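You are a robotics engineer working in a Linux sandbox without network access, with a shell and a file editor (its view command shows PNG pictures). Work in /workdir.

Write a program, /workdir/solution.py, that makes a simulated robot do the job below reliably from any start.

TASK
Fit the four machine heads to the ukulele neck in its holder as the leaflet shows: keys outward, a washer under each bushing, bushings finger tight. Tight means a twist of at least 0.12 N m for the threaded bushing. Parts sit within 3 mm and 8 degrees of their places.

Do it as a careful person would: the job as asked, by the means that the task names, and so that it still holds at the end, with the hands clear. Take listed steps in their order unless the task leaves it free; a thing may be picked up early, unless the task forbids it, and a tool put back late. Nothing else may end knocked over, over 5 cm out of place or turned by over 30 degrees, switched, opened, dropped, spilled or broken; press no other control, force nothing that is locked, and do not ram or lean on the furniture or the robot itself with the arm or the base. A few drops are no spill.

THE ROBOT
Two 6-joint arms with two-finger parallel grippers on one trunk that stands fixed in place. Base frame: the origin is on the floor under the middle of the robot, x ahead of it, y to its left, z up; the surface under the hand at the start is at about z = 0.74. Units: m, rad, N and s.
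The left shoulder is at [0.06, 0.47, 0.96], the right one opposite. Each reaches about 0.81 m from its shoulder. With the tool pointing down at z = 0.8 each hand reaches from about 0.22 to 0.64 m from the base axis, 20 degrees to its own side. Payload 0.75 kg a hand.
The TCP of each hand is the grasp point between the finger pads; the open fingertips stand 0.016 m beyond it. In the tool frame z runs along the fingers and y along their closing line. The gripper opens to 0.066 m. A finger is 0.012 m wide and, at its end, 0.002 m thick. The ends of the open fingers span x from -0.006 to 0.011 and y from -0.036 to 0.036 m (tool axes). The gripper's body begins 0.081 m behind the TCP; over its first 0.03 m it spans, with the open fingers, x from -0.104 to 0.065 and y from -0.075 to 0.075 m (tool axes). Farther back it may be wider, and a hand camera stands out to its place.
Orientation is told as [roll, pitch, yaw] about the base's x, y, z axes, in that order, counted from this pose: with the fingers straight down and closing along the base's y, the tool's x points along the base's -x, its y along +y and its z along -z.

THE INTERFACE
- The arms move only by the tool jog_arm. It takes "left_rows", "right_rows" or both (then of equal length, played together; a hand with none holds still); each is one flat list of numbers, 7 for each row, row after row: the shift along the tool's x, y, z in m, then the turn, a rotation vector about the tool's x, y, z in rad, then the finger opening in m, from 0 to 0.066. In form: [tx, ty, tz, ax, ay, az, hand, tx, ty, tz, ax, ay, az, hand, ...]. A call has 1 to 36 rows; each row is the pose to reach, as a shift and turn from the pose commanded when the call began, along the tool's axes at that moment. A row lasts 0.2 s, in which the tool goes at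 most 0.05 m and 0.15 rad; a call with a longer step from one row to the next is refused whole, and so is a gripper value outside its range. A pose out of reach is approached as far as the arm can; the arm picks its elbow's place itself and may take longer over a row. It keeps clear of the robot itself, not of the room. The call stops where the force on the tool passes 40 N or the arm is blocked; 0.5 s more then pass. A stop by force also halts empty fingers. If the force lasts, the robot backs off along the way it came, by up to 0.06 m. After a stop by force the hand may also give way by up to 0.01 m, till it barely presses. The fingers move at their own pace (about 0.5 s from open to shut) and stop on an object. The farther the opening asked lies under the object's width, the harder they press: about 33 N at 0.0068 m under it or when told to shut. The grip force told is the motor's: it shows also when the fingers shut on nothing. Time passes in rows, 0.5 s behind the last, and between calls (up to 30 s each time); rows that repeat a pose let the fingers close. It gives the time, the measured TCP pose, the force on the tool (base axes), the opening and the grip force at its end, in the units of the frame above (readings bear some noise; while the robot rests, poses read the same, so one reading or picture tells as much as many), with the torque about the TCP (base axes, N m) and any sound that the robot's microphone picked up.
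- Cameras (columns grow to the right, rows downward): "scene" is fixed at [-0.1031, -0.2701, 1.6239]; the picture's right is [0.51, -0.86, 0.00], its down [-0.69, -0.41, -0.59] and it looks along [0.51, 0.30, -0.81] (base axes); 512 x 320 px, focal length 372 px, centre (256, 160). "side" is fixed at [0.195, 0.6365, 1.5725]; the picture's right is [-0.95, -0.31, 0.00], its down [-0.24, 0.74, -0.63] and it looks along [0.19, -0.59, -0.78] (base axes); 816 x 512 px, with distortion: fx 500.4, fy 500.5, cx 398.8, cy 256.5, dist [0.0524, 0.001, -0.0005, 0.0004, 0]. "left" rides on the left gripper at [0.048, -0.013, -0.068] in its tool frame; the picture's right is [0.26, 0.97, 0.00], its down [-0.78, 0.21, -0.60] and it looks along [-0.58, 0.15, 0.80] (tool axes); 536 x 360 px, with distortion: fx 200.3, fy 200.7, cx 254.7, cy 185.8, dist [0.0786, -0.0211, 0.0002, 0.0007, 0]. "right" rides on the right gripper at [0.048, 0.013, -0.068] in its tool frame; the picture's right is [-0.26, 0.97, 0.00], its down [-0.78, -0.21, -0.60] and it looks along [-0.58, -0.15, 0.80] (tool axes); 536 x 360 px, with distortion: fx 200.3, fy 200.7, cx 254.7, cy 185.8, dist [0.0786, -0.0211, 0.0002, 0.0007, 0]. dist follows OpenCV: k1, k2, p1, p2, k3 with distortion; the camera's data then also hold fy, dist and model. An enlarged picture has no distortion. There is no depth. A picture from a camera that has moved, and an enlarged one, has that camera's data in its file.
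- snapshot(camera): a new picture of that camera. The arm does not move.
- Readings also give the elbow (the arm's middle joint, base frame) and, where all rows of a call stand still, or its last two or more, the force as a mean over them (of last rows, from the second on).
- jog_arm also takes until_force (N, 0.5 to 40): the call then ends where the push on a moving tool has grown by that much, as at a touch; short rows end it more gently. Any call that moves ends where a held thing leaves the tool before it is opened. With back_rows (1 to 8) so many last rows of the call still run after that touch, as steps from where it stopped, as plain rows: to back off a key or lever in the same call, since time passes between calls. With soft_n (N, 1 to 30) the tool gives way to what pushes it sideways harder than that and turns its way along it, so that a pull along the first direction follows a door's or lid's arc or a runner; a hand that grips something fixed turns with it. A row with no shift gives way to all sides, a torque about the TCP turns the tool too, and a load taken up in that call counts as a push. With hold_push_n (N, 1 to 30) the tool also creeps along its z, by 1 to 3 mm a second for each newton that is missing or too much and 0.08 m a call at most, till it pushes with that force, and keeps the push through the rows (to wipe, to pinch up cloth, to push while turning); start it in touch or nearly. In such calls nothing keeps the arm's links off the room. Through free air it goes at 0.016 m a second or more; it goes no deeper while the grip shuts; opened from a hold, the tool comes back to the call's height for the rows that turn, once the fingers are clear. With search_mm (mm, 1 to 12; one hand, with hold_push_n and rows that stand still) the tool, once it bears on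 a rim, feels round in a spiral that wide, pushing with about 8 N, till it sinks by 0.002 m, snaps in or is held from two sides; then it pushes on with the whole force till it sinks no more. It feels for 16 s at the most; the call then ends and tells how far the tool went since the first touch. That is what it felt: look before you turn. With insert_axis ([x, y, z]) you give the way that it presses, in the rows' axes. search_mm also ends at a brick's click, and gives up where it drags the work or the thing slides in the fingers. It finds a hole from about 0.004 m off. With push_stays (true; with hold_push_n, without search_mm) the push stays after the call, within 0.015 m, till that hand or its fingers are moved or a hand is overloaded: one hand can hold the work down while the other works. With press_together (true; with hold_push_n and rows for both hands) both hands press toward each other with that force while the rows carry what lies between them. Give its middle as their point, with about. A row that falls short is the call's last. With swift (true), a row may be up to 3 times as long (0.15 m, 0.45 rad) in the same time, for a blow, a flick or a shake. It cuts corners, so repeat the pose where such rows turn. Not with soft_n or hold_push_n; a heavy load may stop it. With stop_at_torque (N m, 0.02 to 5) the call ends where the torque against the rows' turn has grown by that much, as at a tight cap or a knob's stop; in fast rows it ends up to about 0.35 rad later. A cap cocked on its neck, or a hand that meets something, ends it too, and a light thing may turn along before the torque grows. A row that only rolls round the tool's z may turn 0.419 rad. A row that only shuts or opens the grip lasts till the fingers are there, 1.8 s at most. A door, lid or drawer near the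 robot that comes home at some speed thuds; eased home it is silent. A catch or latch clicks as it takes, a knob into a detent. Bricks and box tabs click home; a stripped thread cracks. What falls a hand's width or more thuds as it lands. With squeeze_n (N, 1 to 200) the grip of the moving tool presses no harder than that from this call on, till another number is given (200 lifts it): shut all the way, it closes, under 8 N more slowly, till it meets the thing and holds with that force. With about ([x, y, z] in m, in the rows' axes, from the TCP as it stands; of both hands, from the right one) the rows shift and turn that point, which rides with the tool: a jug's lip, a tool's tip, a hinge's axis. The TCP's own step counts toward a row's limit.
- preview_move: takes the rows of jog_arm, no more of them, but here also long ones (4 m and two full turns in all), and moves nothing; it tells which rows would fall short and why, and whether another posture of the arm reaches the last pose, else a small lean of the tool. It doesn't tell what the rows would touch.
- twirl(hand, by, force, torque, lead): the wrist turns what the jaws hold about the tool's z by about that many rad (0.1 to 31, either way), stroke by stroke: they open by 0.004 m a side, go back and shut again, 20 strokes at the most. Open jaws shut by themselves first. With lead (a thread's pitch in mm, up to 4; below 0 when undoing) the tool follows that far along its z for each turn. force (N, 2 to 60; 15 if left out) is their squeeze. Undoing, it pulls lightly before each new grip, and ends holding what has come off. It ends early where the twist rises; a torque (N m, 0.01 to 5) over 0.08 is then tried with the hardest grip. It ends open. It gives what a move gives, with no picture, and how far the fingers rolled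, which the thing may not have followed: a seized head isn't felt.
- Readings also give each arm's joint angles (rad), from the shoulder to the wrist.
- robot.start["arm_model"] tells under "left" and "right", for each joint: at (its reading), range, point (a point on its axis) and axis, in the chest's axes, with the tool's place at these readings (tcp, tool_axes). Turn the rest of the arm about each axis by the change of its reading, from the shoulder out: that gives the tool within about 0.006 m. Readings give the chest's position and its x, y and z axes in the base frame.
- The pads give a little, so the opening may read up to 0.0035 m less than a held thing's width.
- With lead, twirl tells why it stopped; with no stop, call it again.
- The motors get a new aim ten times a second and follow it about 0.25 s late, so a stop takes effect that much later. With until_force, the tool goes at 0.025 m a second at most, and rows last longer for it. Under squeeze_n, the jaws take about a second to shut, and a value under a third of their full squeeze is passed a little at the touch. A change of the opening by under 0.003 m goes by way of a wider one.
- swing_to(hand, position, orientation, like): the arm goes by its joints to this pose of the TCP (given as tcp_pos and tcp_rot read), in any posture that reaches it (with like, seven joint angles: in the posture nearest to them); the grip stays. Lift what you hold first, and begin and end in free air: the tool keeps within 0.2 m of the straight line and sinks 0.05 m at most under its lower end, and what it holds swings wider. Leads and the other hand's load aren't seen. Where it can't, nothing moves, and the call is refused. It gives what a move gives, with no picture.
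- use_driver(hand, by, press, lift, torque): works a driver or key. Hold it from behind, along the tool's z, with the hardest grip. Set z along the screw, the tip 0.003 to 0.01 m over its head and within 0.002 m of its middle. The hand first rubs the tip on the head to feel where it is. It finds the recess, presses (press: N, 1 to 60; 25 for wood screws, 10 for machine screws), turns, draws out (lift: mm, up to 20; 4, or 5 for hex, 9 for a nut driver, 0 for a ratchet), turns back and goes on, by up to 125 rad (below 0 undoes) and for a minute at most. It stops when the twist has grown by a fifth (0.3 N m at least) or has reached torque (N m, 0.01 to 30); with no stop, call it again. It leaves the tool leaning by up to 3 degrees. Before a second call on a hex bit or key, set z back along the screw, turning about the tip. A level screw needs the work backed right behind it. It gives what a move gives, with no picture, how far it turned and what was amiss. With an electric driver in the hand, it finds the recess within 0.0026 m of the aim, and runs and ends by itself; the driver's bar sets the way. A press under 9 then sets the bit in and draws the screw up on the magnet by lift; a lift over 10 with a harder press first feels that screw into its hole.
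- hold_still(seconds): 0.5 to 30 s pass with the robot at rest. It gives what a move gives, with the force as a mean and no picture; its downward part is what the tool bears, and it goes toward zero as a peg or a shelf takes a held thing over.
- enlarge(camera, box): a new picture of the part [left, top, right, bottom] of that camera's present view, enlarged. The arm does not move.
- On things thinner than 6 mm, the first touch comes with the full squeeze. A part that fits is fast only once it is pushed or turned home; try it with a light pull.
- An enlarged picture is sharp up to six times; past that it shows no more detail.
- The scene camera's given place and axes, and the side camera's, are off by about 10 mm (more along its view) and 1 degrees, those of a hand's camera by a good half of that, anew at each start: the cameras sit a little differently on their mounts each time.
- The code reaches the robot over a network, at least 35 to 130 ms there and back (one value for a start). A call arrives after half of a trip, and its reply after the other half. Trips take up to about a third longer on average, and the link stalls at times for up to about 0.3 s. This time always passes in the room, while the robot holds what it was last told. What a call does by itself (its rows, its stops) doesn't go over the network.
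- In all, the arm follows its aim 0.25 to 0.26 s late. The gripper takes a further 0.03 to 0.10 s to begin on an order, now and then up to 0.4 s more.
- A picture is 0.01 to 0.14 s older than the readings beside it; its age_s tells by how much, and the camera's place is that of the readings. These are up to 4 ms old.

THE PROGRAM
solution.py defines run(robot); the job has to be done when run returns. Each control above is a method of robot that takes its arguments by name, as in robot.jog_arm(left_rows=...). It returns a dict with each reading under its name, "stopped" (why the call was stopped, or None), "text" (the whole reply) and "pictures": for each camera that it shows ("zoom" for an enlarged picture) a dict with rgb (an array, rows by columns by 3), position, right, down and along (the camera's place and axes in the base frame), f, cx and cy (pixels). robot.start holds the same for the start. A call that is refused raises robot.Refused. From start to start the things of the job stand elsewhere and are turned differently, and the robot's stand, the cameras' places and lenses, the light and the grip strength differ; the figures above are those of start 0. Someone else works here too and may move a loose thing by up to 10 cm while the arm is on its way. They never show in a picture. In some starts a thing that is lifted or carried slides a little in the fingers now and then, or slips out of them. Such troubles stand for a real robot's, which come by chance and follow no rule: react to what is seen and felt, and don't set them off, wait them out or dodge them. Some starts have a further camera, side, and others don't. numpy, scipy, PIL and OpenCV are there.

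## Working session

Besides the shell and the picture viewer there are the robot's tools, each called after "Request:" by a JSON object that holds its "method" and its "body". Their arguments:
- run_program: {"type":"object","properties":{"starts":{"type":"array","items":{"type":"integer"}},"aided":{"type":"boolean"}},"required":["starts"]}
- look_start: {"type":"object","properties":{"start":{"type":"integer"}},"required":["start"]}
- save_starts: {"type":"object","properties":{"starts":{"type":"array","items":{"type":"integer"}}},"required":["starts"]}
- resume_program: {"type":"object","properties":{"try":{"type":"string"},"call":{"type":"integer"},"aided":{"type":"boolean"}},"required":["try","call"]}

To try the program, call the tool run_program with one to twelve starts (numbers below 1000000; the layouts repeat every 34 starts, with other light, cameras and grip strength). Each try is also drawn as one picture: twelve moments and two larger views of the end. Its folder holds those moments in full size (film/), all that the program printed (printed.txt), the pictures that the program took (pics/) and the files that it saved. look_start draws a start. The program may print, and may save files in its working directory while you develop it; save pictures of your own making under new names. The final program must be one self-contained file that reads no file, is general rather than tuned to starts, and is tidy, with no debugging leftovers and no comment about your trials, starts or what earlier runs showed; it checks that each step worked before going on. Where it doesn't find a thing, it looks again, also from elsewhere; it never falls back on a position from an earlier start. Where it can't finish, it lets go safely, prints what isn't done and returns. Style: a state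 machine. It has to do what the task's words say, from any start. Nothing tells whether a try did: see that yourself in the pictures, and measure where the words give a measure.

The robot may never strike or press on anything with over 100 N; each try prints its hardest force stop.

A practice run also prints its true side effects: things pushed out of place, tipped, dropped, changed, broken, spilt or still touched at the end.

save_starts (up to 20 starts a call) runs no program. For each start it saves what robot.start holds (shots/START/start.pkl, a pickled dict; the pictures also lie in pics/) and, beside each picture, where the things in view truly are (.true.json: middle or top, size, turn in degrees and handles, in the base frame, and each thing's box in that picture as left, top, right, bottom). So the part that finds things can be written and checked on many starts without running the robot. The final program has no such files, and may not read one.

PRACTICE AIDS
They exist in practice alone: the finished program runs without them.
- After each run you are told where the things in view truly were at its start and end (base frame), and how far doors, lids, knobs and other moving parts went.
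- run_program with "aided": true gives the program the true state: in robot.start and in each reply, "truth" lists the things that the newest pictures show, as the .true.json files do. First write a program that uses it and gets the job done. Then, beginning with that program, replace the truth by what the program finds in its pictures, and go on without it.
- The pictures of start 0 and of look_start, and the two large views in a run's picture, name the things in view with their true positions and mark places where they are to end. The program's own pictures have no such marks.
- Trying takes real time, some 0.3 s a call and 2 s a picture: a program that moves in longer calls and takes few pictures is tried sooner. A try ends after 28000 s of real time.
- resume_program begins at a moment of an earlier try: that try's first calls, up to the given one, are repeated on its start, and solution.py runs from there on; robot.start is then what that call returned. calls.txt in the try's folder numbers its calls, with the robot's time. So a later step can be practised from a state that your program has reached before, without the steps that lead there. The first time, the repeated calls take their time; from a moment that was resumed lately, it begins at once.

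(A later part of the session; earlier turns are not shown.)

Request:
{"method": "run_program", "body": {"starts": [36,3,4,15,16,43,53]}}

```text
start 36: the program ran to its end; ended at 162 s after 75 calls; force stops 0; side effects: none; picture: runs/030_start36/film.png
truly, at the start (base frame, m): machine head middle [0.451, -0.13, 0.765], turned 7.0 degrees; machine head middle [0.498, -0.22, 0.765], turned 65.0 degrees; machine head middle [0.562, -0.096, 0.765], turned 85.0 degrees; machine head middle [0.379, -0.238, 0.765], turned 92.0 degrees; bass ukulele neck middle [0.279, 0.185, 0.754], turned -80.0 degrees; washer middle [0.249, -0.141, 0.759], turned -93.0 degrees; washer middle [0.247, -0.186, 0.759], turned -93.0 degrees; washer middle [0.244, -0.231, 0.759], turned -93.0 degrees; washer middle [0.242, -0.276, 0.759], turned -93.0 degrees; threaded bushing middle [0.281, -0.272, 0.757], turned -123.0 degrees; threaded bushing middle [0.45, -0.315, 0.747], turned 50.0 degrees; threaded bushing middle [0.247, -0.076, 0.747], turned 57.0 degrees; threaded bushing middle [0.62, -0.233, 0.747], turned 100.0 degrees; washer board middle [0.27, -0.21, 0.749], turned -93.0 degrees; leaflet middle [0.7, 0.16, 0.873], turned -90.0 degrees
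truly, at the end (base frame, m): machine head middle [0.451, -0.13, 0.765], turned 7.0 degrees; machine head middle [0.498, -0.22, 0.765], turned 65.0 degrees; machine head middle [0.562, -0.096, 0.765], turned 85.0 degrees; machine head middle [0.379, -0.238, 0.765], turned 92.0 degrees; bass ukulele neck middle [0.279, 0.185, 0.754], turned -80.0 degrees; washer middle [0.249, -0.141, 0.759], turned -93.0 degrees; washer middle [0.247, -0.186, 0.759], turned -93.0 degrees; washer middle [0.244, -0.231, 0.759], turned -93.0 degrees; washer middle [0.242, -0.276, 0.759], turned -93.0 degrees; threaded bushing middle [0.281, -0.272, 0.757], turned -123.0 degrees; threaded bushing middle [0.45, -0.315, 0.747], turned 50.0 degrees; threaded bushing middle [0.247, -0.076, 0.747], turned 57.0 degrees; threaded bushing middle [0.62, -0.233, 0.747], turned 100.0 degrees; control knob middle [0.28, 0.5, 0.758], turned -90.0 degrees; control knob middle [0.35, 0.5, 0.758], turned -90.0 degrees; knob board middle [0.315, 0.535, 0.748], turned -90.0 degrees

start 3: the program ran to its end; ended at 160 s after 82 calls; force stops 0; side effects: none; picture: runs/030_start3/film.png
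truly, at the start (base frame, m): machine head middle [0.395, -0.065, 0.765], turned 102.0 degrees; machine head middle [0.56, -0.092, 0.765], turned 151.0 degrees; machine head middle [0.457, -0.135, 0.765], turned 111.0 degrees; machine head middle [0.419, -0.217, 0.765], turned 43.0 degrees; bass ukulele neck middle [0.267, 0.272, 0.754], turned -83.0 degrees; washer middle [0.265, -0.083, 0.759], turned -90.0 degrees; washer middle [0.265, -0.128, 0.759], turned -90.0 degrees; washer middle [0.265, -0.173, 0.759], turned -90.0 degrees; washer middle [0.265, -0.218, 0.759], turned -90.0 degrees; threaded bushing middle [0.391, -0.124, 0.749], turned -108.0 degrees; threaded bushing middle [0.503, -0.059, 0.747], turned -141.0 degrees; threaded bushing middle [0.21, -0.13, 0.747], turned -22.0 degrees; threaded bushing middle [0.498, -0.228, 0.747], turned 106.0 degrees; washer board middle [0.29, -0.15, 0.749], turned -90.0 degrees; leaflet middle [0.733, 0.086, 0.873], turned -98.0 degrees
truly, at the end (base frame, m): machine head middle [0.395, -0.065, 0.765], turned 102.0 degrees; machine head middle [0.56, -0.092, 0.765], turned 151.0 degrees; machine head middle [0.457, -0.135, 0.765], turned 111.0 degrees; machine head middle [0.419, -0.217, 0.765], turned 43.0 degrees; bass ukulele neck middle [0.267, 0.272, 0.754], turned -83.0 degrees; washer middle [0.265, -0.083, 0.759], turned -90.0 degrees; washer middle [0.265, -0.128, 0.759], turned -90.0 degrees; washer middle [0.265, -0.173, 0.759], turned -90.0 degrees; washer middle [0.265, -0.218, 0.759], turned -90.0 degrees; threaded bushing middle [0.391, -0.124, 0.749], turned -108.0 degrees; threaded bushing middle [0.503, -0.059, 0.747], turned -141.0 degrees; threaded bushing middle [0.21, -0.13, 0.747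], turned -22.0 degrees; threaded bushing middle [0.498, -0.228, 0.747], turned 106.0 degrees; control knob middle [0.28, 0.55, 0.758], turned -90.0 degrees; control knob middle [0.35, 0.55, 0.758], turned -90.0 degrees; knob board middle [0.315, 0.585, 0.748], turned -90.0 degrees

start 4: the program ran to its end; ended at 149 s after 73 calls; force stops 0; side effects: none; picture: runs/030_start4/film.png
truly, at the start (base frame, m): machine head middle [0.471, -0.087, 0.765], turned -32.0 degrees; machine head middle [0.652, -0.115, 0.765], turned -52.0 degrees; machine head middle [0.202, 0.054, 0.765], turned -176.0 degrees; machine head middle [0.551, -0.13, 0.765], turned 23.0 degrees; bass ukulele neck middle [0.309, 0.264, 0.754], turned -99.0 degrees; washer middle [0.265, -0.083, 0.759], turned -90.0 degrees; washer middle [0.265, -0.128, 0.759], turned -90.0 degrees; washer middle [0.265, -0.173, 0.759], turned -90.0 degrees; washer middle [0.265, -0.218, 0.759], turned -90.0 degrees; threaded bushing middle [0.248, 0.002, 0.747], turned 178.0 degrees; threaded bushing middle [0.432, -0.046, 0.747], turned 109.0 degrees; threaded bushing middle [0.397, -0.088, 0.747], turned 89.0 degrees; threaded bushing middle [0.335, -0.007, 0.747], turned 103.0 degrees; washer board middle [0.29, -0.15, 0.749], turned -90.0 degrees; leaflet middle [0.709, 0.209, 0.873], turned -106.0 degrees; control knob middle [0.35, 0.55, 0.758], turned -90.0 degrees
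truly, at the end (base frame, m): machine head middle [0.471, -0.087, 0.765], turned -32.0 degrees; machine head middle [0.652, -0.115, 0.765], turned -52.0 degrees; machine head middle [0.202, 0.054, 0.765], turned -176.0 degrees; machine head middle [0.551, -0.13, 0.765], turned 23.0 degrees; bass ukulele neck middle [0.309, 0.264, 0.754], turned -99.0 degrees; washer middle [0.265, -0.083, 0.759], turned -90.0 degrees; washer middle [0.265, -0.128, 0.759], turned -90.0 degrees; washer middle [0.265, -0.173, 0.759], turned -90.0 degrees; washer middle [0.265, -0.218, 0.759], turned -90.0 degrees; threaded bushing middle [0.248, 0.002, 0.747], turned 178.0 degrees; threaded bushing middle [0.432, -0.046, 0.747], turned 109.0 degrees; threaded bushing middle [0.397, -0.088, 0.747], turned 89.0 degrees; threaded bushing middle [0.335, -0.007, 0.747], turned 103.0 degrees; control knob middle [0.28, 0.55, 0.758], turned -90.0 degrees; control knob middle [0.35, 0.55, 0.758], turned -90.0 degrees; knob board middle [0.315, 0.585, 0.748], turned -90.0 degrees

start 15: the program ran to its end; ended at 160 s after 82 calls; force stops 0; side effects: none; picture: runs/030_start15/film.png
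truly, at the start (base frame, m): machine head middle [0.496, -0.059, 0.765], turned 126.0 degrees; machine head middle [0.617, -0.064, 0.765], turned -58.0 degrees; machine head middle [0.462, -0.164, 0.765], turned -64.0 degrees; machine head middle [0.595, -0.147, 0.765], turned 112.0 degrees; bass ukulele neck middle [0.347, 0.258, 0.754], turned -87.0 degrees; washer middle [0.315, -0.083, 0.759], turned -90.0 degrees; washer middle [0.315, -0.128, 0.759], turned -90.0 degrees; washer middle [0.315, -0.173, 0.759], turned -90.0 degrees; washer middle [0.315, -0.218, 0.759], turned -90.0 degrees; threaded bushing middle [0.545, -0.231, 0.747], turned -118.0 degrees; threaded bushing middle [0.423, -0.058, 0.747], turned -137.0 degrees; threaded bushing middle [0.471, -0.253, 0.747], turned -77.0 degrees; threaded bushing middle [0.425, -0.213, 0.747], turned 115.0 degrees; washer board middle [0.34, -0.15, 0.749], turned -90.0 degrees
truly, at the end (base frame, m): machine head middle [0.496, -0.059, 0.765], turned 126.0 degrees; machine head middle [0.617, -0.064, 0.765], turned -58.0 degrees; machine head middle [0.462, -0.164, 0.765], turned -64.0 degrees; machine head middle [0.595, -0.147, 0.765], turned 112.0 degrees; bass ukulele neck middle [0.347, 0.258, 0.754], turned -87.0 degrees; washer middle [0.315, -0.083, 0.759], turned -90.0 degrees; washer middle [0.315, -0.128, 0.759], turned -90.0 degrees; washer middle [0.315, -0.173, 0.759], turned -90.0 degrees; washer middle [0.315, -0.218, 0.759], turned -90.0 degrees; threaded bushing middle [0.545, -0.231, 0.747], turned -118.0 degrees; threaded bushing middle [0.423, -0.058, 0.747], turned -137.0 degrees; threaded bushing middle [0.471, -0.253, 0.747], turned -77.0 degrees; threaded bushing middle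 [0.425, -0.213, 0.747], turned 115.0 degrees; control knob middle [0.33, 0.55, 0.758], turned -90.0 degrees; control knob middle [0.4, 0.55, 0.758], turned -90.0 degrees; switch tip middle [0.33, 0.62, 0.759], turned -90.0 degrees

start 16: the program ran to its end; ended at 160 s after 83 calls; force stops 0; side effects: none; picture: runs/030_start16/film.png
truly, at the start (base frame, m): machine head middle [0.49, -0.242, 0.765], turned 25.0 degrees; machine head middle [0.507, -0.155, 0.765], turned -176.0 degrees; machine head middle [0.442, -0.32, 0.765], turned 130.0 degrees; machine head middle [0.7, -0.191, 0.765], turned 33.0 degrees; bass ukulele neck middle [0.347, 0.102, 0.754], turned -88.0 degrees; washer middle [0.315, -0.183, 0.759], turned -90.0 degrees; washer middle [0.315, -0.228, 0.759], turned -90.0 degrees; washer middle [0.315, -0.273, 0.759], turned -90.0 degrees; washer middle [0.315, -0.318, 0.759], turned -90.0 degrees; threaded bushing middle [0.253, -0.099, 0.747], turned 15.0 degrees; threaded bushing middle [0.742, -0.261, 0.747], turned 165.0 degrees; threaded bushing middle [0.508, -0.334, 0.747], turned 42.0 degrees; threaded bushing middle [0.432, -0.162, 0.747], turned 114.0 degrees; washer board middle [0.34, -0.25, 0.749], turned -90.0 degrees; leaflet middle [0.766, 0.077, 0.873], turned -92.0 degrees
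truly, at the end (base frame, m): machine head middle [0.49, -0.242, 0.765], turned 25.0 degrees; machine head middle [0.507, -0.155, 0.765], turned -176.0 degrees; machine head middle [0.442, -0.32, 0.765], turned 130.0 degrees; machine head middle [0.7, -0.191, 0.765], turned 33.0 degrees; bass ukulele neck middle [0.347, 0.102, 0.754], turned -88.0 degrees; washer middle [0.315, -0.183, 0.759], turned -90.0 degrees; washer middle [0.315, -0.228, 0.759], turned -90.0 degrees; washer middle [0.315, -0.273, 0.759], turned -90.0 degrees; washer middle [0.315, -0.318, 0.759], turned -90.0 degrees; threaded bushing middle [0.253, -0.099, 0.747], turned 15.0 degrees; threaded bushing middle [0.742, -0.261, 0.747], turned 165.0 degrees; threaded bushing middle [0.508, -0.334, 0.747], turned 42.0 degrees; threaded bushing middle [0.432, -0.162, 0.747], turned 114.0 degrees; control knob middle [0.33, 0.45, 0.758], turned -90.0 degrees; control knob middle [0.4, 0.45, 0.758], turned -90.0 degrees; knob board middle [0.365, 0.485, 0.748], turned -90.0 degrees

start 43: the program ran to its end; ended at 149 s after 78 calls; force stops 0; side effects: none; picture: runs/030_start43/film.png
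truly, at the start (base frame, m): machine head middle [0.266, 0.068, 0.765], turned 180.0 degrees; machine head middle [0.462, -0.051, 0.765], turned 126.0 degrees; machine head middle [0.681, -0.184, 0.765], turned -112.0 degrees; machine head middle [0.582, -0.196, 0.765], turned 49.0 degrees; bass ukulele neck middle [0.34, 0.213, 0.754], turned -90.0 degrees; washer middle [0.324, -0.092, 0.759], turned -87.0 degrees; washer middle [0.326, -0.136, 0.759], turned -87.0 degrees; washer middle [0.329, -0.181, 0.759], turned -87.0 degrees; washer middle [0.331, -0.226, 0.759], turned -87.0 degrees; threaded bushing middle [0.483, -0.159, 0.747], turned 179.0 degrees; threaded bushing middle [0.423, 0.184, 0.747], turned -112.0 degrees; threaded bushing middle [0.275, -0.147, 0.747], turned 81.0 degrees; threaded bushing middle [0.41, 0.074, 0.747], turned -70.0 degrees; washer board middle [0.352, -0.157, 0.749], turned -87.0 degrees; leaflet middle [0.726, 0.143, 0.873], turned -92.0 degrees; control knob middle [0.4, 0.55, 0.758], turned -90.0 degrees
truly, at the end (base frame, m): machine head middle [0.266, 0.068, 0.765], turned 180.0 degrees; machine head middle [0.462, -0.051, 0.765], turned 126.0 degrees; machine head middle [0.681, -0.184, 0.765], turned -112.0 degrees; machine head middle [0.582, -0.196, 0.765], turned 49.0 degrees; bass ukulele neck middle [0.34, 0.213, 0.754], turned -90.0 degrees; washer middle [0.324, -0.092, 0.759], turned -87.0 degrees; washer middle [0.326, -0.136, 0.759], turned -87.0 degrees; washer middle [0.329, -0.181, 0.759], turned -87.0 degrees; washer middle [0.331, -0.226, 0.759], turned -87.0 degrees; threaded bushing middle [0.483, -0.159, 0.747], turned 179.0 degrees; threaded bushing middle [0.423, 0.184, 0.747], turned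 -112.0 degrees; threaded bushing middle [0.275, -0.147, 0.747], turned 81.0 degrees; threaded bushing middle [0.41, 0.074, 0.747], turned -70.0 degrees; control knob middle [0.33, 0.55, 0.758], turned -90.0 degrees; control knob middle [0.4, 0.55, 0.758], turned -90.0 degrees; knob board middle [0.365, 0.585, 0.748], turned -90.0 degrees

start 53: the program ran to its end; ended at 147 s after 72 calls; force stops 0; side effects: none; picture: runs/030_start53/film.png
truly, at the start (base frame, m): machine head middle [0.583, -0.198, 0.765], turned -77.0 degrees; machine head middle [0.42, -0.089, 0.765], turned 107.0 degrees; machine head middle [0.507, -0.126, 0.765], turned -100.0 degrees; machine head middle [0.436, -0.223, 0.765], turned 107.0 degrees; bass ukulele neck middle [0.321, 0.203, 0.754], turned -94.0 degrees; washer middle [0.28, -0.101, 0.759], turned -89.0 degrees; washer middle [0.281, -0.146, 0.759], turned -89.0 degrees; washer middle [0.282, -0.191, 0.759], turned -89.0 degrees; washer middle [0.283, -0.236, 0.759], turned -89.0 degrees; threaded bushing middle [0.609, -0.15, 0.747], turned 79.0 degrees; threaded bushing middle [0.603, -0.029, 0.747], turned -59.0 degrees; threaded bushing middle [0.622, 0.028, 0.747], turned -152.0 degrees; threaded bushing middle [0.406, -0.035, 0.747], turned 168.0 degrees; washer board middle [0.306, -0.168, 0.749], turned -89.0 degrees; leaflet middle [0.769, 0.079, 0.873], turned -90.0 degrees
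truly, at the end (base frame, m): machine head middle [0.583, -0.198, 0.765], turned -77.0 degrees; machine head middle [0.42, -0.089, 0.765], turned 107.0 degrees; machine head middle [0.507, -0.126, 0.765], turned -100.0 degrees; machine head middle [0.436, -0.223, 0.765], turned 107.0 degrees; bass ukulele neck middle [0.321, 0.203, 0.754], turned -94.0 degrees; washer middle [0.28, -0.101, 0.759], turned -89.0 degrees; washer middle [0.281, -0.146, 0.759], turned -89.0 degrees; washer middle [0.282, -0.191, 0.759], turned -89.0 degrees; washer middle [0.283, -0.236, 0.759], turned -89.0 degrees; threaded bushing middle [0.609, -0.15, 0.747], turned 79.0 degrees; threaded bushing middle [0.603, -0.029, 0.747], turned -59.0 degrees; threaded bushing middle [0.622, 0.028, 0.747], turned -152.0 degrees; threaded bushing middle [0.406, -0.035, 0.747], turned 168.0 degrees; control knob middle [0.33, 0.55, 0.758], turned -90.0 degrees; control knob middle [0.4, 0.55, 0.758], turned -90.0 degrees; switch tip middle [0.33, 0.62, 0.759], turned -90.0 degrees
```

```bash
cd /workdir && ls && ls src dev tmp | head -120 && wc -l src/*.py && cat build.py && cat src/p1_geometry.py src/p2_shapes.py src/p2b_things.py
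```

```text
build.py
dev
pics
runs
shots
solution.py
src
src_ctx4
start0
tmp
dev:
__pycache__
dv.py
e1.py
e10.py
e11.py
e12.py
e2.py
e3.py
e4.py
e5.py
e6.py
e7.py
e8.py
e9.py
ex.py
ex2.py
exlib.py
lib.py
rec.py
util.py
v0.py

src:
p1_geometry.py
p2_shapes.py
p2b_things.py
p3_vision.py
p4_arm.py
p5_bench.py
p6_parts.py
p7_bench.py
p8_job.py

tmp:
a.png
a.py
b.png
bp.py
cal0.py
cals.pkl
cals2.pkl
f1.py
f2.py
fr.py
fr2.py
grab.py
head.py
holders.pkl
kin1.py
lay.png
lay.py
lg.py
m.png
m2.png
mont.py
nest.py
nest2.py
nest3.py
nestfits.pkl
nestposes.pkl
ov.py
ov0.png
ov1.png
plot.py
rests.py
rp.py
s1.py
s10.py
s11.py
s12.py
s2.py
s3.py
s4.py
s5.py
s6.py
s7.py
s8.py
s9.py
s9b.py
s9c.py
sh.py
t1.py
t2.py
t3.py
t4.py
t5.py
t6.py
t7.py
t8.py
tiles.pkl
views7.pkl
  101 src/p1_geometry.py
  120 src/p2_shapes.py
   85 src/p2b_things.py
  196 src/p3_vision.py
  295 src/p4_arm.py
  160 src/p5_bench.py
  114 src/p6_parts.py
  163 src/p7_bench.py
  174 src/p8_job.py
 1408 total
"""build.py [final | tail.py]: joins src/p*.py; with a tail it adds the recorder and that experiment"""
import glob, sys
body=''.join(open(f).read().rstrip('\n')+'\n\n\n' for f in sorted(glob.glob('/workdir/src/p*.py'))).rstrip('\n')+'\n'
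open('/workdir/dev/lib.py','w').write(body)
if len(sys.argv)>1:
    if sys.argv[1]!='final':
        body='import os\nos.environ["OMP_NUM_THREADS"]=os.environ["OPENBLAS_NUM_THREADS"]="1"\n'+body+'\n\n'+open('/workdir/dev/rec.py').read()+'\n\n'+open(sys.argv[1]).read()+'\n\nrun=recorded(run)\n'
    open('/workdir/solution.py','w').write(body)
    import runpy; runpy.run_path('/workdir/solution.py')
"""Fits four machine heads, the neck, four washers and four bushings together in the holder."""
import functools
import itertools
import re

import cv2
import numpy as np

# ---------------------------------------------------------------------------------------------
# Geometry. A pose is a 4 x 4 matrix; lengths are in metres and angles in radians.
# ---------------------------------------------------------------------------------------------

MM, DEG = 1e-3, np.pi / 180
X, Y, Z = np.eye(3)


def unit(v):
    v = np.asarray(v, float)
    return v / (np.linalg.norm(v, axis=-1, keepdims=True) + 1e-12)


def norm(v):
    return np.linalg.norm(v, axis=-1)


def wrap(angle, period=2 * np.pi):
    return (angle + period / 2) % period - period / 2


def turn(vector):
    """The rotation matrix of a rotation vector."""
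    return cv2.Rodrigues(np.array(vector, float))[0]


def turn_vector(R):
    """The rotation vector of a rotation matrix."""
    w = np.array([R[2, 1] - R[1, 2], R[0, 2] - R[2, 0], R[1, 0] - R[0, 1]]) / 2
    sine, cosine = np.sqrt(w @ w), (np.trace(R) - 1) / 2
    if cosine < -0.99:
        return cv2.Rodrigues(np.ascontiguousarray(R))[0].ravel()
    return w * (np.arctan2(sine, cosine) / sine if sine > 1e-9 else 1.0)


def swing(a, b):
    """The shortest rotation that takes direction a to direction b."""
    axis = np.cross(a, b)
    return turn(unit(axis) * np.arctan2(norm(axis), np.dot(a, b)))


def pose(p=(0, 0, 0), R=np.eye(3)):
    M = np.eye(4)
    M[:3, :3], M[:3, 3] = R, p
    return M


def squared(p, axes):
    """The pose with three axes that were told with few digits."""
    u, _, v = np.linalg.svd(np.transpose(axes))
    return pose(p, u @ v)


def level(p, yaw):
    return pose(p, turn(Z * yaw))


def inverse(M):
    return pose(-M[:3, :3].T @ M[:3, 3], M[:3, :3].T)


def carry(M, points):
    return np.asarray(points) @ M[:3, :3].T + M[:3, 3]


def nudge(x):
    """The pose of six numbers: a shift and a rotation vector."""
    return pose(x[:3], turn(x[3:]))


def six(M):
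    return np.concatenate([M[:3, 3], turn_vector(M[:3, :3])])


def shifted(M, by):
    M = M.copy()
    M[..., :3, 3] += by
    return M


def turned(M, R, about):
    return pose(about + R @ (M[:3, 3] - about), R @ M[:3, :3])


def heading(v):
    return np.arctan2(v[1], v[0])


def lean(M):
    """The angle between a pose's z axis and the vertical."""
    return np.arccos(np.clip(M[2, 2], -1, 1))


# ---------------------------------------------------------------------------------------------
# Shapes: sets of edges that can be looked for in a picture. Outlines are given in millimetres.
# ---------------------------------------------------------------------------------------------


def ring(radius, middle=(0, 0), corners=24):
    angles = np.arange(corners) * 2 * np.pi / corners
    return np.c_[np.cos(angles), np.sin(angles)] * radius * (1 + (4 / corners ** 2) * (corners > 6)) + middle


def box(x0, x1, y0, y1):
    return np.array([(x0, y0), (x1, y0), (x1, y1), (x0, y1)], float)


def oblong(a, b, middle=(0, 0), radius=0.0):
    corners = box(radius - a, a - radius, radius - b, b - radius) + middle
    if not radius:
        return corners
    return np.vstack([corner + radius * np.c_[np.cos(t), np.sin(t)] for k, corner in enumerate(corners)
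                      for t in [(np.linspace(0, 1, 5) + k + 2) * np.pi / 2]])


def mirrored(half):
    """The outline of a thing that is the same on both sides of its x axis."""
    half = np.array(half, float)
    return np.vstack([half * [1, -1], half[::-1][half[::-1, 1] > 0]])


def at(outline, z):
    return np.c_[outline, np.broadcast_to(z, len(outline))] * MM


def drawn(points, closed=True):
    """Edges that are seen from anywhere above: start, end, both faces' normals and smoothness."""
    edges = np.c_[points, np.roll(points, -1, 0), np.tile([0, 0, 1, 0, 0, 1, 0], (len(points), 1))]
    return edges if closed else edges[:-1]


class Solid:
    """A convex body between two outlines, with holes through it and the rims that show."""

    def __init__(self, lower, upper, holes=(), rims=("lower", "upper")):
        self.lower, self.upper, self.holes, self.rims = lower, upper, holes, rims
        self.corners = np.vstack([lower, upper])
        self.sides = unit(np.cross(np.roll(lower, -1, 0) - lower, upper - lower) * 1e6)
        spokes = upper - upper.mean(0)
        self.top = unit(np.cross(spokes, np.roll(spokes, -1, 0)).sum(0) * 1e6)
        self.normals = np.vstack([self.sides, self.top, -self.top])
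        self.offsets = (self.normals @ self.corners.T).max(1)

    def edges(self, hollow=False):
        sides, one = -self.sides if hollow else self.sides, np.ones((len(self.lower), 1))
        edges = [np.c_[rim, np.roll(rim, -1, 0), sides, one * face, 0 * one]
                 for name, rim, face in (("lower", self.lower, -self.top), ("upper", self.upper, self.top))
                 if name in self.rims]
        if not hollow:
            before = np.roll(sides, 1, 0)
            edges.append(np.c_[self.lower, self.upper, sides, before, (sides * before).sum(1) > 0.85])
        return np.vstack(edges + [hole.edges(True) for hole in self.holes])

    def span(self, points, eye):
        along = (eye - points) @ self.normals.T
        share = (self.offsets - points @ self.normals.T) / np.where(abs(along) < 1e-12, 1e-12, along)
        return np.where(along < 0, share, -9).max(1), np.where(along >= 0, share, 9).min(1)

    def hides(self, points, eye):
        enter, leave = self.span(points, eye)
        enter = np.maximum(enter, 0)
        hidden = (enter + 1e-3 < leave) & (enter < 1)
        for hole in self.holes:
            first, last = hole.span(points, eye)
            hidden &= (first > enter + 1e-3) | (last < leave - 1e-3)
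        return hidden


def hidden_by(solids, points, eye):
    hidden = np.zeros(len(points), bool)
    for solid in solids:
        hidden |= solid.hides(points, eye)
    return hidden


def prism(outline, z0, z1, holes=(), rims=("lower", "upper"), top=None):
    return Solid(at(outline, z0), at(outline if top is None else top, z1), holes, rims)


class Shape:
    """Points along the edges of some solids, and along further lines, some millimetres apart."""

    def __init__(self, solids, lines=(), step=1.5):
        self.solids, self.cache = solids, {}
        edges = np.vstack([solid.edges() for solid in solids] + list(lines))
        runs = edges[:, 3:6] - edges[:, :3]
        counts = np.maximum(1, np.round(norm(runs) / (step * MM))).astype(int)
        index = np.repeat(np.arange(len(edges)), counts)
        self.index, self.share = index, np.concatenate([(np.arange(n) + 0.5) / n for n in counts])
        self.points = edges[index, :3] + runs[index] * self.share[:, None]
        self.tangents, self.lengths = unit(runs[index]), (norm(runs) / counts)[index]
        self.faces, self.smooth = edges[index, 6:12].reshape(-1, 2, 3), edges[index, 12] > 0
        self.corners = np.vstack([edges[:, :3], edges[:, 3:6]])
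        self.middle = (self.corners.min(0) + self.corners.max(0)) / 2
        self.size = norm(self.corners - self.middle).max()

    def seen(self, eye):
        """The indices of the points that show from a place in the shape's frame."""
        facing = np.einsum("nij,nj->ni", self.faces, eye - self.points) > 0
        index = np.flatnonzero(np.where(self.smooth, facing.sum(1) == 1, facing.any(1)))
        lifted = self.points[index] + 0.15 * MM * unit(self.faces[index].sum(1))
        return index[~hidden_by(self.solids, lifted, eye)]

    def sketch(self, eye, count=110):
        """Some of the seen points, spread evenly; near places share one answer."""
        key = tuple(np.round(unit(eye - self.middle) * 8))
        if key not in self.cache:
            index = self.seen(self.middle + unit(key) * norm(eye - self.middle))
            total = np.cumsum(self.lengths[index])
            self.cache[key] = index[np.searchsorted(total, (np.arange(count) + 0.5) / count * total[-1])]
        return self.cache[key]


# Each thing's origin lies on its underside; the holder's and the neck's amid the four posts.
POSTS = np.array([(27, 23), (27, -23), (-27, 23), (-27, -23)], float)
RIDGES = np.array([(x, -25) for x in (-67.5, -22.5, 22.5, 67.5)])
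PLATE, NEST, BODY, POST, HEADSTOCK, WASHER_TOP, BARREL, HEX = 18.0, 24.0, 16.0, 50.0, 14.0, 1.6, 7.0, 13.5
UPPER = ("upper",)


def holder_shape():
    pockets = [prism(oblong(15.36, 12.38, post), PLATE, NEST) for post in POSTS]
    return Shape([prism(oblong(52, 40.5), PLATE, NEST, pockets), prism(box(-70.3, 74.5, -79.5, 79.5), 0, PLATE, rims=UPPER)],
                 [drawn(at(ring(11.8, post * [1, 60.25 / 23]), PLATE)) for post in POSTS]
                 + [drawn(at([(-72, y), (-130, y)], PLATE), False) for y in (-45, 45)], step=2.5)


def tail_shape():
    cheeks = [prism(box(-375, -335, *edges), PLATE, 44, rims=UPPER) for edges in ((-39.5, -32), (32, 39.5))]
    return Shape([prism(box(-385, -70.3, -45, 45), 0, PLATE, rims=UPPER),
                  prism(box(-375, -335, -32, 32), PLATE, PLATE + BODY, rims=UPPER), *cheeks], step=3)


def head_shape():
    """The key points along x."""
    stem = [at(ring(2.1, (0, 10.3), 12), x)[:, [2, 0, 1]] for x in (11.7, 26.6)]
    key = mirrored([(26.6, 3.7), (36.1, 11.5), (43.3, 9.8), (45.3, 6.4)])
    return Shape([prism(oblong(11.7, 14.7, radius=4.4), 0, BODY), prism(ring(5.7), BODY, 23.5, rims=UPPER),
                  prism(ring(4.95), 23.5, 40, rims=()), prism(ring(4.95), 46.5, 48, rims=()),
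                  prism(ring(4.95), 48, POST, top=ring(3.8), rims=UPPER), Solid(*stem, rims=()),
                  prism(key, 8.7, 12.8)], step=1.2)


def neck_shape():
    outline = mirrored([(-71, 23), (-63.8, 25.8), (-49.7, 38.7), (0, 37.8), (46, 40.3), (55.2, 39), (68.1, 6)])
    frets = -78 - 520 * (1 - 2 ** (-np.arange(1, 15) / 12))
    return Shape([prism(outline, 0, HEADSTOCK, [prism(ring(7.05, post), 0, HEADSTOCK) for post in POSTS], UPPER),
                  prism(mirrored([(-377.5, 26.4), (-78, 22)]), 0, 24.9, rims=UPPER),
                  prism(box(-78, -74, -22, 22), 21, 27.6, rims=UPPER)],
                 [drawn(at([(x + side, -21), (x + side, 21)], 25.6), False) for x in frets for side in (-0.9, 0.9)],
                 step=2.5)


def board_shape():
    return Shape([prism(oblong(90, 55), 0, 10, rims=UPPER)]
                 + [prism(oblong(3.75, 20, ridge), 10, 18, rims=UPPER) for ridge in RIDGES]
                 + [prism(ring(4, (x, 28), 16), 10, 18, rims=UPPER) for x, _ in RIDGES], step=3)


def bushing_shape():
    """The hexagon's corners lie on x, so its flats face y."""
    return Shape([prism(ring(9.82, corners=6), BARREL, HEX, [prism(ring(5.2), BARREL, HEX, rims=UPPER)]),
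                  prism(ring(5.75), 0, BARREL, [prism(ring(5.2), 0, BARREL, rims=("lower",))])], step=0.8)


def leaflet_shape():
    """The lower half of the leaning card with its print, from the middle of its foot; it leans along y."""
    lines = [[(-211, 140), (-211, 0), (211, 0), (211, 140)], [(-202, 139.5), (202, 139.5)],
             *([(x, 7), (x, 139.5)] for x in (-101, 51)),
             [(152, 52), (57, 52), (57, 79), (152, 79), (152, 89), (196, 89), (196, 40), (152, 40)]]
    return Shape([], [drawn(at(line, 0) @ turn(X * 60 * DEG).T, False) for line in lines], step=6)


HOLDER, TAIL, HEAD, NECK = holder_shape(), tail_shape(), head_shape(), neck_shape()
BOARD, BUSHING, LEAFLET = board_shape(), bushing_shape(), leaflet_shape()
LEAFLET_STEPS = [prism(box(-215, 215, y - 3, 195), 0, (y + 8) * np.tan(60 * DEG)) for y in range(0, 150, 8)]
POST_TOP = Shape([prism(ring(4.95), 32, 40, rims=()), *HEAD.solids[3:5]], step=0.6)
WASHER = Shape([prism(ring(10.5, corners=40), 0, WASHER_TOP, [prism(ring(6.47, corners=40), 0, WASHER_TOP)])])


def hand_solids(gap):
    """Each finger's tip and root, in the tool frame."""
    solids = []
    for side in (-1, 1):
        def section(x0, x1, y0, y1, z):
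            return at(box(x0, x1, *sorted(side * (gap / MM / 2 + np.array([y0, y1])))), z)
        knuckle = section(-12.2, 14.7, 2.9, 15.6, -15)
        solids += [Solid(knuckle, section(-1.4, 8.5, 0, 1.7, 16)), Solid(section(-37, 30, 3, 42, -75), knuckle)]
    return solids


# The point between the pads' ends that hovering steers, in the tool frame.
PAD = np.array([3.5, 0, 12]) * MM
# The gripper's rail, its two cameras and the wrist, in the tool frame.
PALM = [prism(box(-27, 22, -75, 75), -103, -75), prism(box(25, 67, -25, 25), -100, -64),
        prism(box(-112, -30, -30, 30), -142, -93), prism(oblong(40, 40), -250, -103)]
# The platform that carries the arms, in the base frame.
PLATFORM = [prism(box(-200, 178, -800, 800), 0, 830)]
```

```bash
cd /workdir && cat src/p3_vision.py
```

```text
# ---------------------------------------------------------------------------------------------
# Vision
# ---------------------------------------------------------------------------------------------


def camera_pose(picture):
    return squared(picture["position"], [picture["right"], picture["down"], picture["along"]])


def sample(image, pixels):
    pixels = pixels.astype(np.float32)
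    return cv2.remap(image, pixels[..., 0], pixels[..., 1], cv2.INTER_LINEAR, borderMode=cv2.BORDER_REPLICATE)


def slopes(image):
    return [cv2.Sobel(image, -1, *order, scale=1 / 8) for order in ((1, 0), (0, 1))]


class View:
    """An undistorted picture with its camera's pose and the things that stand in its way."""

    def __init__(self, picture, camera, blockers=()):
        self.rgb, self.f, self.camera = picture["rgb"], picture["f"], camera
        self.centre = np.array([picture["cx"], picture["cy"]]) - 0.5
        self.size = np.array(self.rgb.shape[1::-1])
        self.blockers, self.cache = list(blockers), {}

    def image(self, blur):
        return cv2.GaussianBlur(np.log(self.rgb.astype(np.float32) + 12), (0, 0), blur)

    def gradient(self, blur):
        """The slopes of the log colours, scaled to a step's height, and the level of their noise."""
        if blur not in self.cache:
            field = np.dstack(slopes(self.image(blur))) * np.float32(2.5 * np.hypot(blur, 0.7))
            self.cache = {blur: (field, np.quantile(norm(field[::5, ::5]), 0.35))}
        return self.cache[blur]

    def hidden(self, points):
        hidden = np.zeros(len(points), bool)
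        for solids, M in self.blockers:
            hidden |= hidden_by(solids, carry(inverse(M), points), carry(inverse(M), self.camera[:3, 3]))
        return hidden

    def pixels(self, points):
        P = carry(inverse(self.camera), points)
        return self.f * P[..., :2] / np.maximum(P[..., 2:], 1e-4) + self.centre

    def shows(self, points, border=4):
        pixels = self.pixels(points)
        return ((pixels > border) & (pixels < self.size - border)).all(-1) & ~self.hidden(points)

    def edges(self, shape, M, reach):
        """For each seen point of a shape: its Jacobian, the way to the nearest edge, a weight."""
        index = shape.seen(carry(inverse(M), self.camera[:3, 3]))
        index = index[self.shows(carry(M, shape.points[index]))]
        if len(index) < 4:
            return np.zeros((0, 6)), np.zeros(0), np.zeros(0), np.zeros(0)
        points = carry(M, shape.points[index])
        pixels = self.pixels(points)
        along = unit(self.pixels(points + 1e-4 * shape.tangents[index] @ M[:3, :3].T) - pixels)
        across = along[:, ::-1] * [1, -1]
        scale = carry(inverse(self.camera), points)[:, 2] / self.f
        wide = max(reach / np.median(scale), 1.5)
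        field, noise = self.gradient(1.0 if wide < 7 else 1.8)
        steps = np.linspace(-1, 1, 2 * int(min(2 * wide, 16)) + 3) * (wide + 0.5)
        line = pixels[:, None] + across[:, None] * steps[:, None]
        slope = sum(sample(field, line + along[:, None] * k) for k in (-2, 0, 2)).reshape(*line.shape, 3) / 3
        strength = norm(np.einsum("nkdc,nd->nkc", slope, across))
        skew = norm(np.einsum("nkdc,nd->nkc", slope, along))
        floor = 0.012 + 1.2 * noise
        peaks = (strength > np.roll(strength, 1, 1)) & (strength >= np.roll(strength, -1, 1))
        merit = peaks * (skew < 0.45 * strength) * np.clip(strength / floor - 1, 0, None)
        merit = (merit / (merit + 2))[:, 1:-1]
        rows = np.arange(len(index))
        best = (merit * np.exp(-(steps[1:-1] / wide) ** 2)).argmax(1)
        a, b, c = (strength[rows, best + k] for k in range(3))
        offset = steps[best + 1] + (steps[1] - steps[0]) * np.clip((a - c) / np.minimum(a - 2 * b + c, -1e-9) / 2, -1, 1)
        normal = np.c_[across, -(across * (pixels - self.centre)).sum(1) / self.f] @ self.camera[:3, :3].T
        return (np.c_[normal, np.cross(points - M[:3, 3], normal)], offset * scale,
                np.minimum(3 * merit[rows, best], 1), shape.lengths[index])


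class Fit:
    """A shape's pose, refined on the edges in some views.

    spread says how far the first guess may be off, along and about the given axes.
    """

    def __init__(self, views, shape, guess, spread, reaches, axes=np.eye(3)):
        both = np.kron(np.eye(2), axes)
        prior = both @ np.diag(1 / np.square(spread)) @ both.T
        M = guess
        for reach in np.array(reaches) * MM:
            J, offset, found, length = map(np.concatenate, zip(*(view.edges(shape, M, reach) for view in views)))
            off = np.r_[M[:3, 3] - guess[:3, 3], turn_vector(M[:3, :3] @ guess[:3, :3].T)]
            step = np.zeros(6)
            for width in (0.8, 0.55, 0.4, 0.3):
                miss = (offset - J @ step) / (width * reach)
                weight = found * length / (1 + miss ** 2) ** 2 / (4 * MM * (0.3 * reach) ** 2)
                self.information = J.T * weight @ J
                step = np.linalg.solve(self.information + prior, J.T @ (weight * offset) - prior @ off)
            M = pose(M[:3, 3] + step[:3], turn(step[3:]) @ M[:3, :3])
        self.pose, self.length = M, length.sum()
        self.quality = (found * length * (abs(offset - J @ step) < 0.5 * reach)).sum() / (self.length + 1e-9)
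        self.doubt = np.sqrt(np.diag(np.linalg.inv(self.information + prior)))


class Plan:
    """A view's edges, sorted by direction, on a level grid of squares at some height."""

    CELL = 20

    def __init__(self, view, low, high, z, grain, pad=90):
        self.view, self.low, self.z, self.grain, self.pad = view, np.array(low), z, grain, pad
        self.counts = np.ceil((np.array(high) - low) / grain).astype(int)
        grid = np.dstack(np.meshgrid(*(np.arange(-self.pad, n + self.pad) for n in self.counts)))
        points = np.dstack([grid * grain + low, np.full(grid.shape[:2], z)])
        coarse = points[2::4, 2::4]
        self.open = view.shows(coarse.reshape(-1, 3), 1).reshape(coarse.shape[:2]).astype(np.uint8)
        self.open = cv2.resize(self.open, None, fx=4, fy=4, interpolation=cv2.INTER_NEAREST)
        self.open = cv2.erode(np.pad(self.open, (0, 4))[:grid.shape[0], :grid.shape[1]], np.ones((5, 5)))
        if not self.open.any():
            self.maps, self.busy = np.zeros((8, *self.open.shape), np.int8), self.open
            return
        fine = view.f * grain / np.median(norm(points[self.open > 0] - view.camera[:3, 3]))
        image = cv2.GaussianBlur(sample(view.image(max(0.5, 0.45 * fine)), view.pixels(points)), (0, 0), 0.6)
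        gx, gy = slopes(image)
        angle = np.arctan2(2 * (gx * gy).sum(2), (gx * gx - gy * gy).sum(2)) / 2
        strength, step = np.sqrt((gx * gx + gy * gy).sum(2)), np.dstack([np.cos(angle), np.sin(angle)])
        ahead, behind = (sample(strength, grid + self.pad + step * k) for k in (1, -1))
        sharp = strength - np.minimum(*(sample(strength, grid + self.pad + step * k) for k in (2.5, -2.5)))
        floor = 0.004 + np.quantile(strength[self.open > 0], 0.35)
        edge = (strength >= np.maximum(ahead, behind)) * self.open * np.clip(sharp / floor / 2.5 - 0.3, 0, 1)
        maps = []
        for k in range(8):
            near = np.clip(1.7 - abs(wrap(angle - k * np.pi / 8, np.pi)) / (np.pi / 12), 0, 1)
            maps.append(cv2.GaussianBlur(cv2.dilate((edge * near).astype(np.float32), np.ones((3, 3))), (0, 0), 0.8))
        maps = np.array(maps)
        self.maps = np.round(100 * (maps - 0.7 * maps.mean(0) - 0.3 * np.roll(maps, 4, 0))).astype(np.int8)
        self.busy = cv2.blur(edge.astype(np.float32), (21, 21))

    def cast(self, points):
        """The squares in which the camera sees these points."""
        eye = self.view.camera[:3, 3]
        flat = eye[:2] + (points[..., :2] - eye[:2]) * (eye[2] - self.z) / np.maximum(eye[2] - points[..., 2:], 0.01)
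        return (flat - self.low) / self.grain + self.pad

    def trace(self, shape, M, shifts=0):
        """The squares and the directions of a shape's seen edges."""
        index = shape.sketch((self.view.camera[:3, 3] - M[:3, 3]) @ M[:3, :3])
        points = carry(M, shape.points[index]) + shifts
        squares = self.cast(points)
        along = self.cast(points + 1e-4 * shape.tangents[index] @ M[:3, :3].T) - squares
        bins = np.round(np.arctan2(along[..., 1], along[..., 0]) * 8 / np.pi + 4).astype(int) % 8
        return np.round(squares).astype(int), bins

    def best(self, shape, rests, shifts):
        """The best match of a tall shape, whose looks change too much from place to place for a scan."""
        matches = []
        for rest in rests:
            squares, bins = self.trace(shape, rest, shifts[:, None])
            squares = np.clip(squares, 0, np.array(self.maps.shape[:0:-1]) - 1)
            scores = self.maps[bins, squares[..., 1], squares[..., 0]].mean(1) / 65
            matches.append((scores.max(), shifted(rest, shifts[scores.argmax()])))
        return max(matches, key=lambda match: match[0])

    def scan(self, shape, rests, least):
        """Each cell's best match, as (score, pose); rests are the poses to try round the origin."""
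        matches = []
        windows = np.lib.stride_tricks.sliding_window_view(self.maps, (2 * self.CELL,) * 2, (1, 2))
        limit = np.array(windows.shape[2:0:-1]) - 1
        for cell in itertools.product(*(range(0, n, 2 * self.CELL) for n in self.counts)):
            x, y = np.array(cell) + self.pad
            region = np.s_[y:y + 2 * self.CELL, x:x + 2 * self.CELL]
            if shape.size < self.CELL * 2 * self.grain and (self.busy[region] * self.open[region]).max() < 0.025:
                continue
            middle = np.r_[(np.array(cell) + self.CELL) * self.grain + self.low, 0]
            best = least, None
            for rest in rests:
                M = shifted(rest, middle)
                squares, bins = self.trace(shape, M)
                corner = np.clip(squares - self.CELL, 0, limit)
                scores = windows[bins, corner[:, 1], corner[:, 0]].sum(0, dtype=np.int16)
                row, column = divmod(scores.argmax(), 2 * self.CELL)
                score = scores[row, column] / 65 / len(bins)
                if score > best[0]:
                    best = score, shifted(M, np.array([column - self.CELL, row - self.CELL, 0]) * self.grain)
            if best[1] is not None:
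                matches.append(best)
        return sorted(matches, key=lambda match: -match[0])


def spun(rest, yaws):
    return [level((0, 0, 0), yaw) @ rest for yaw in yaws]
```

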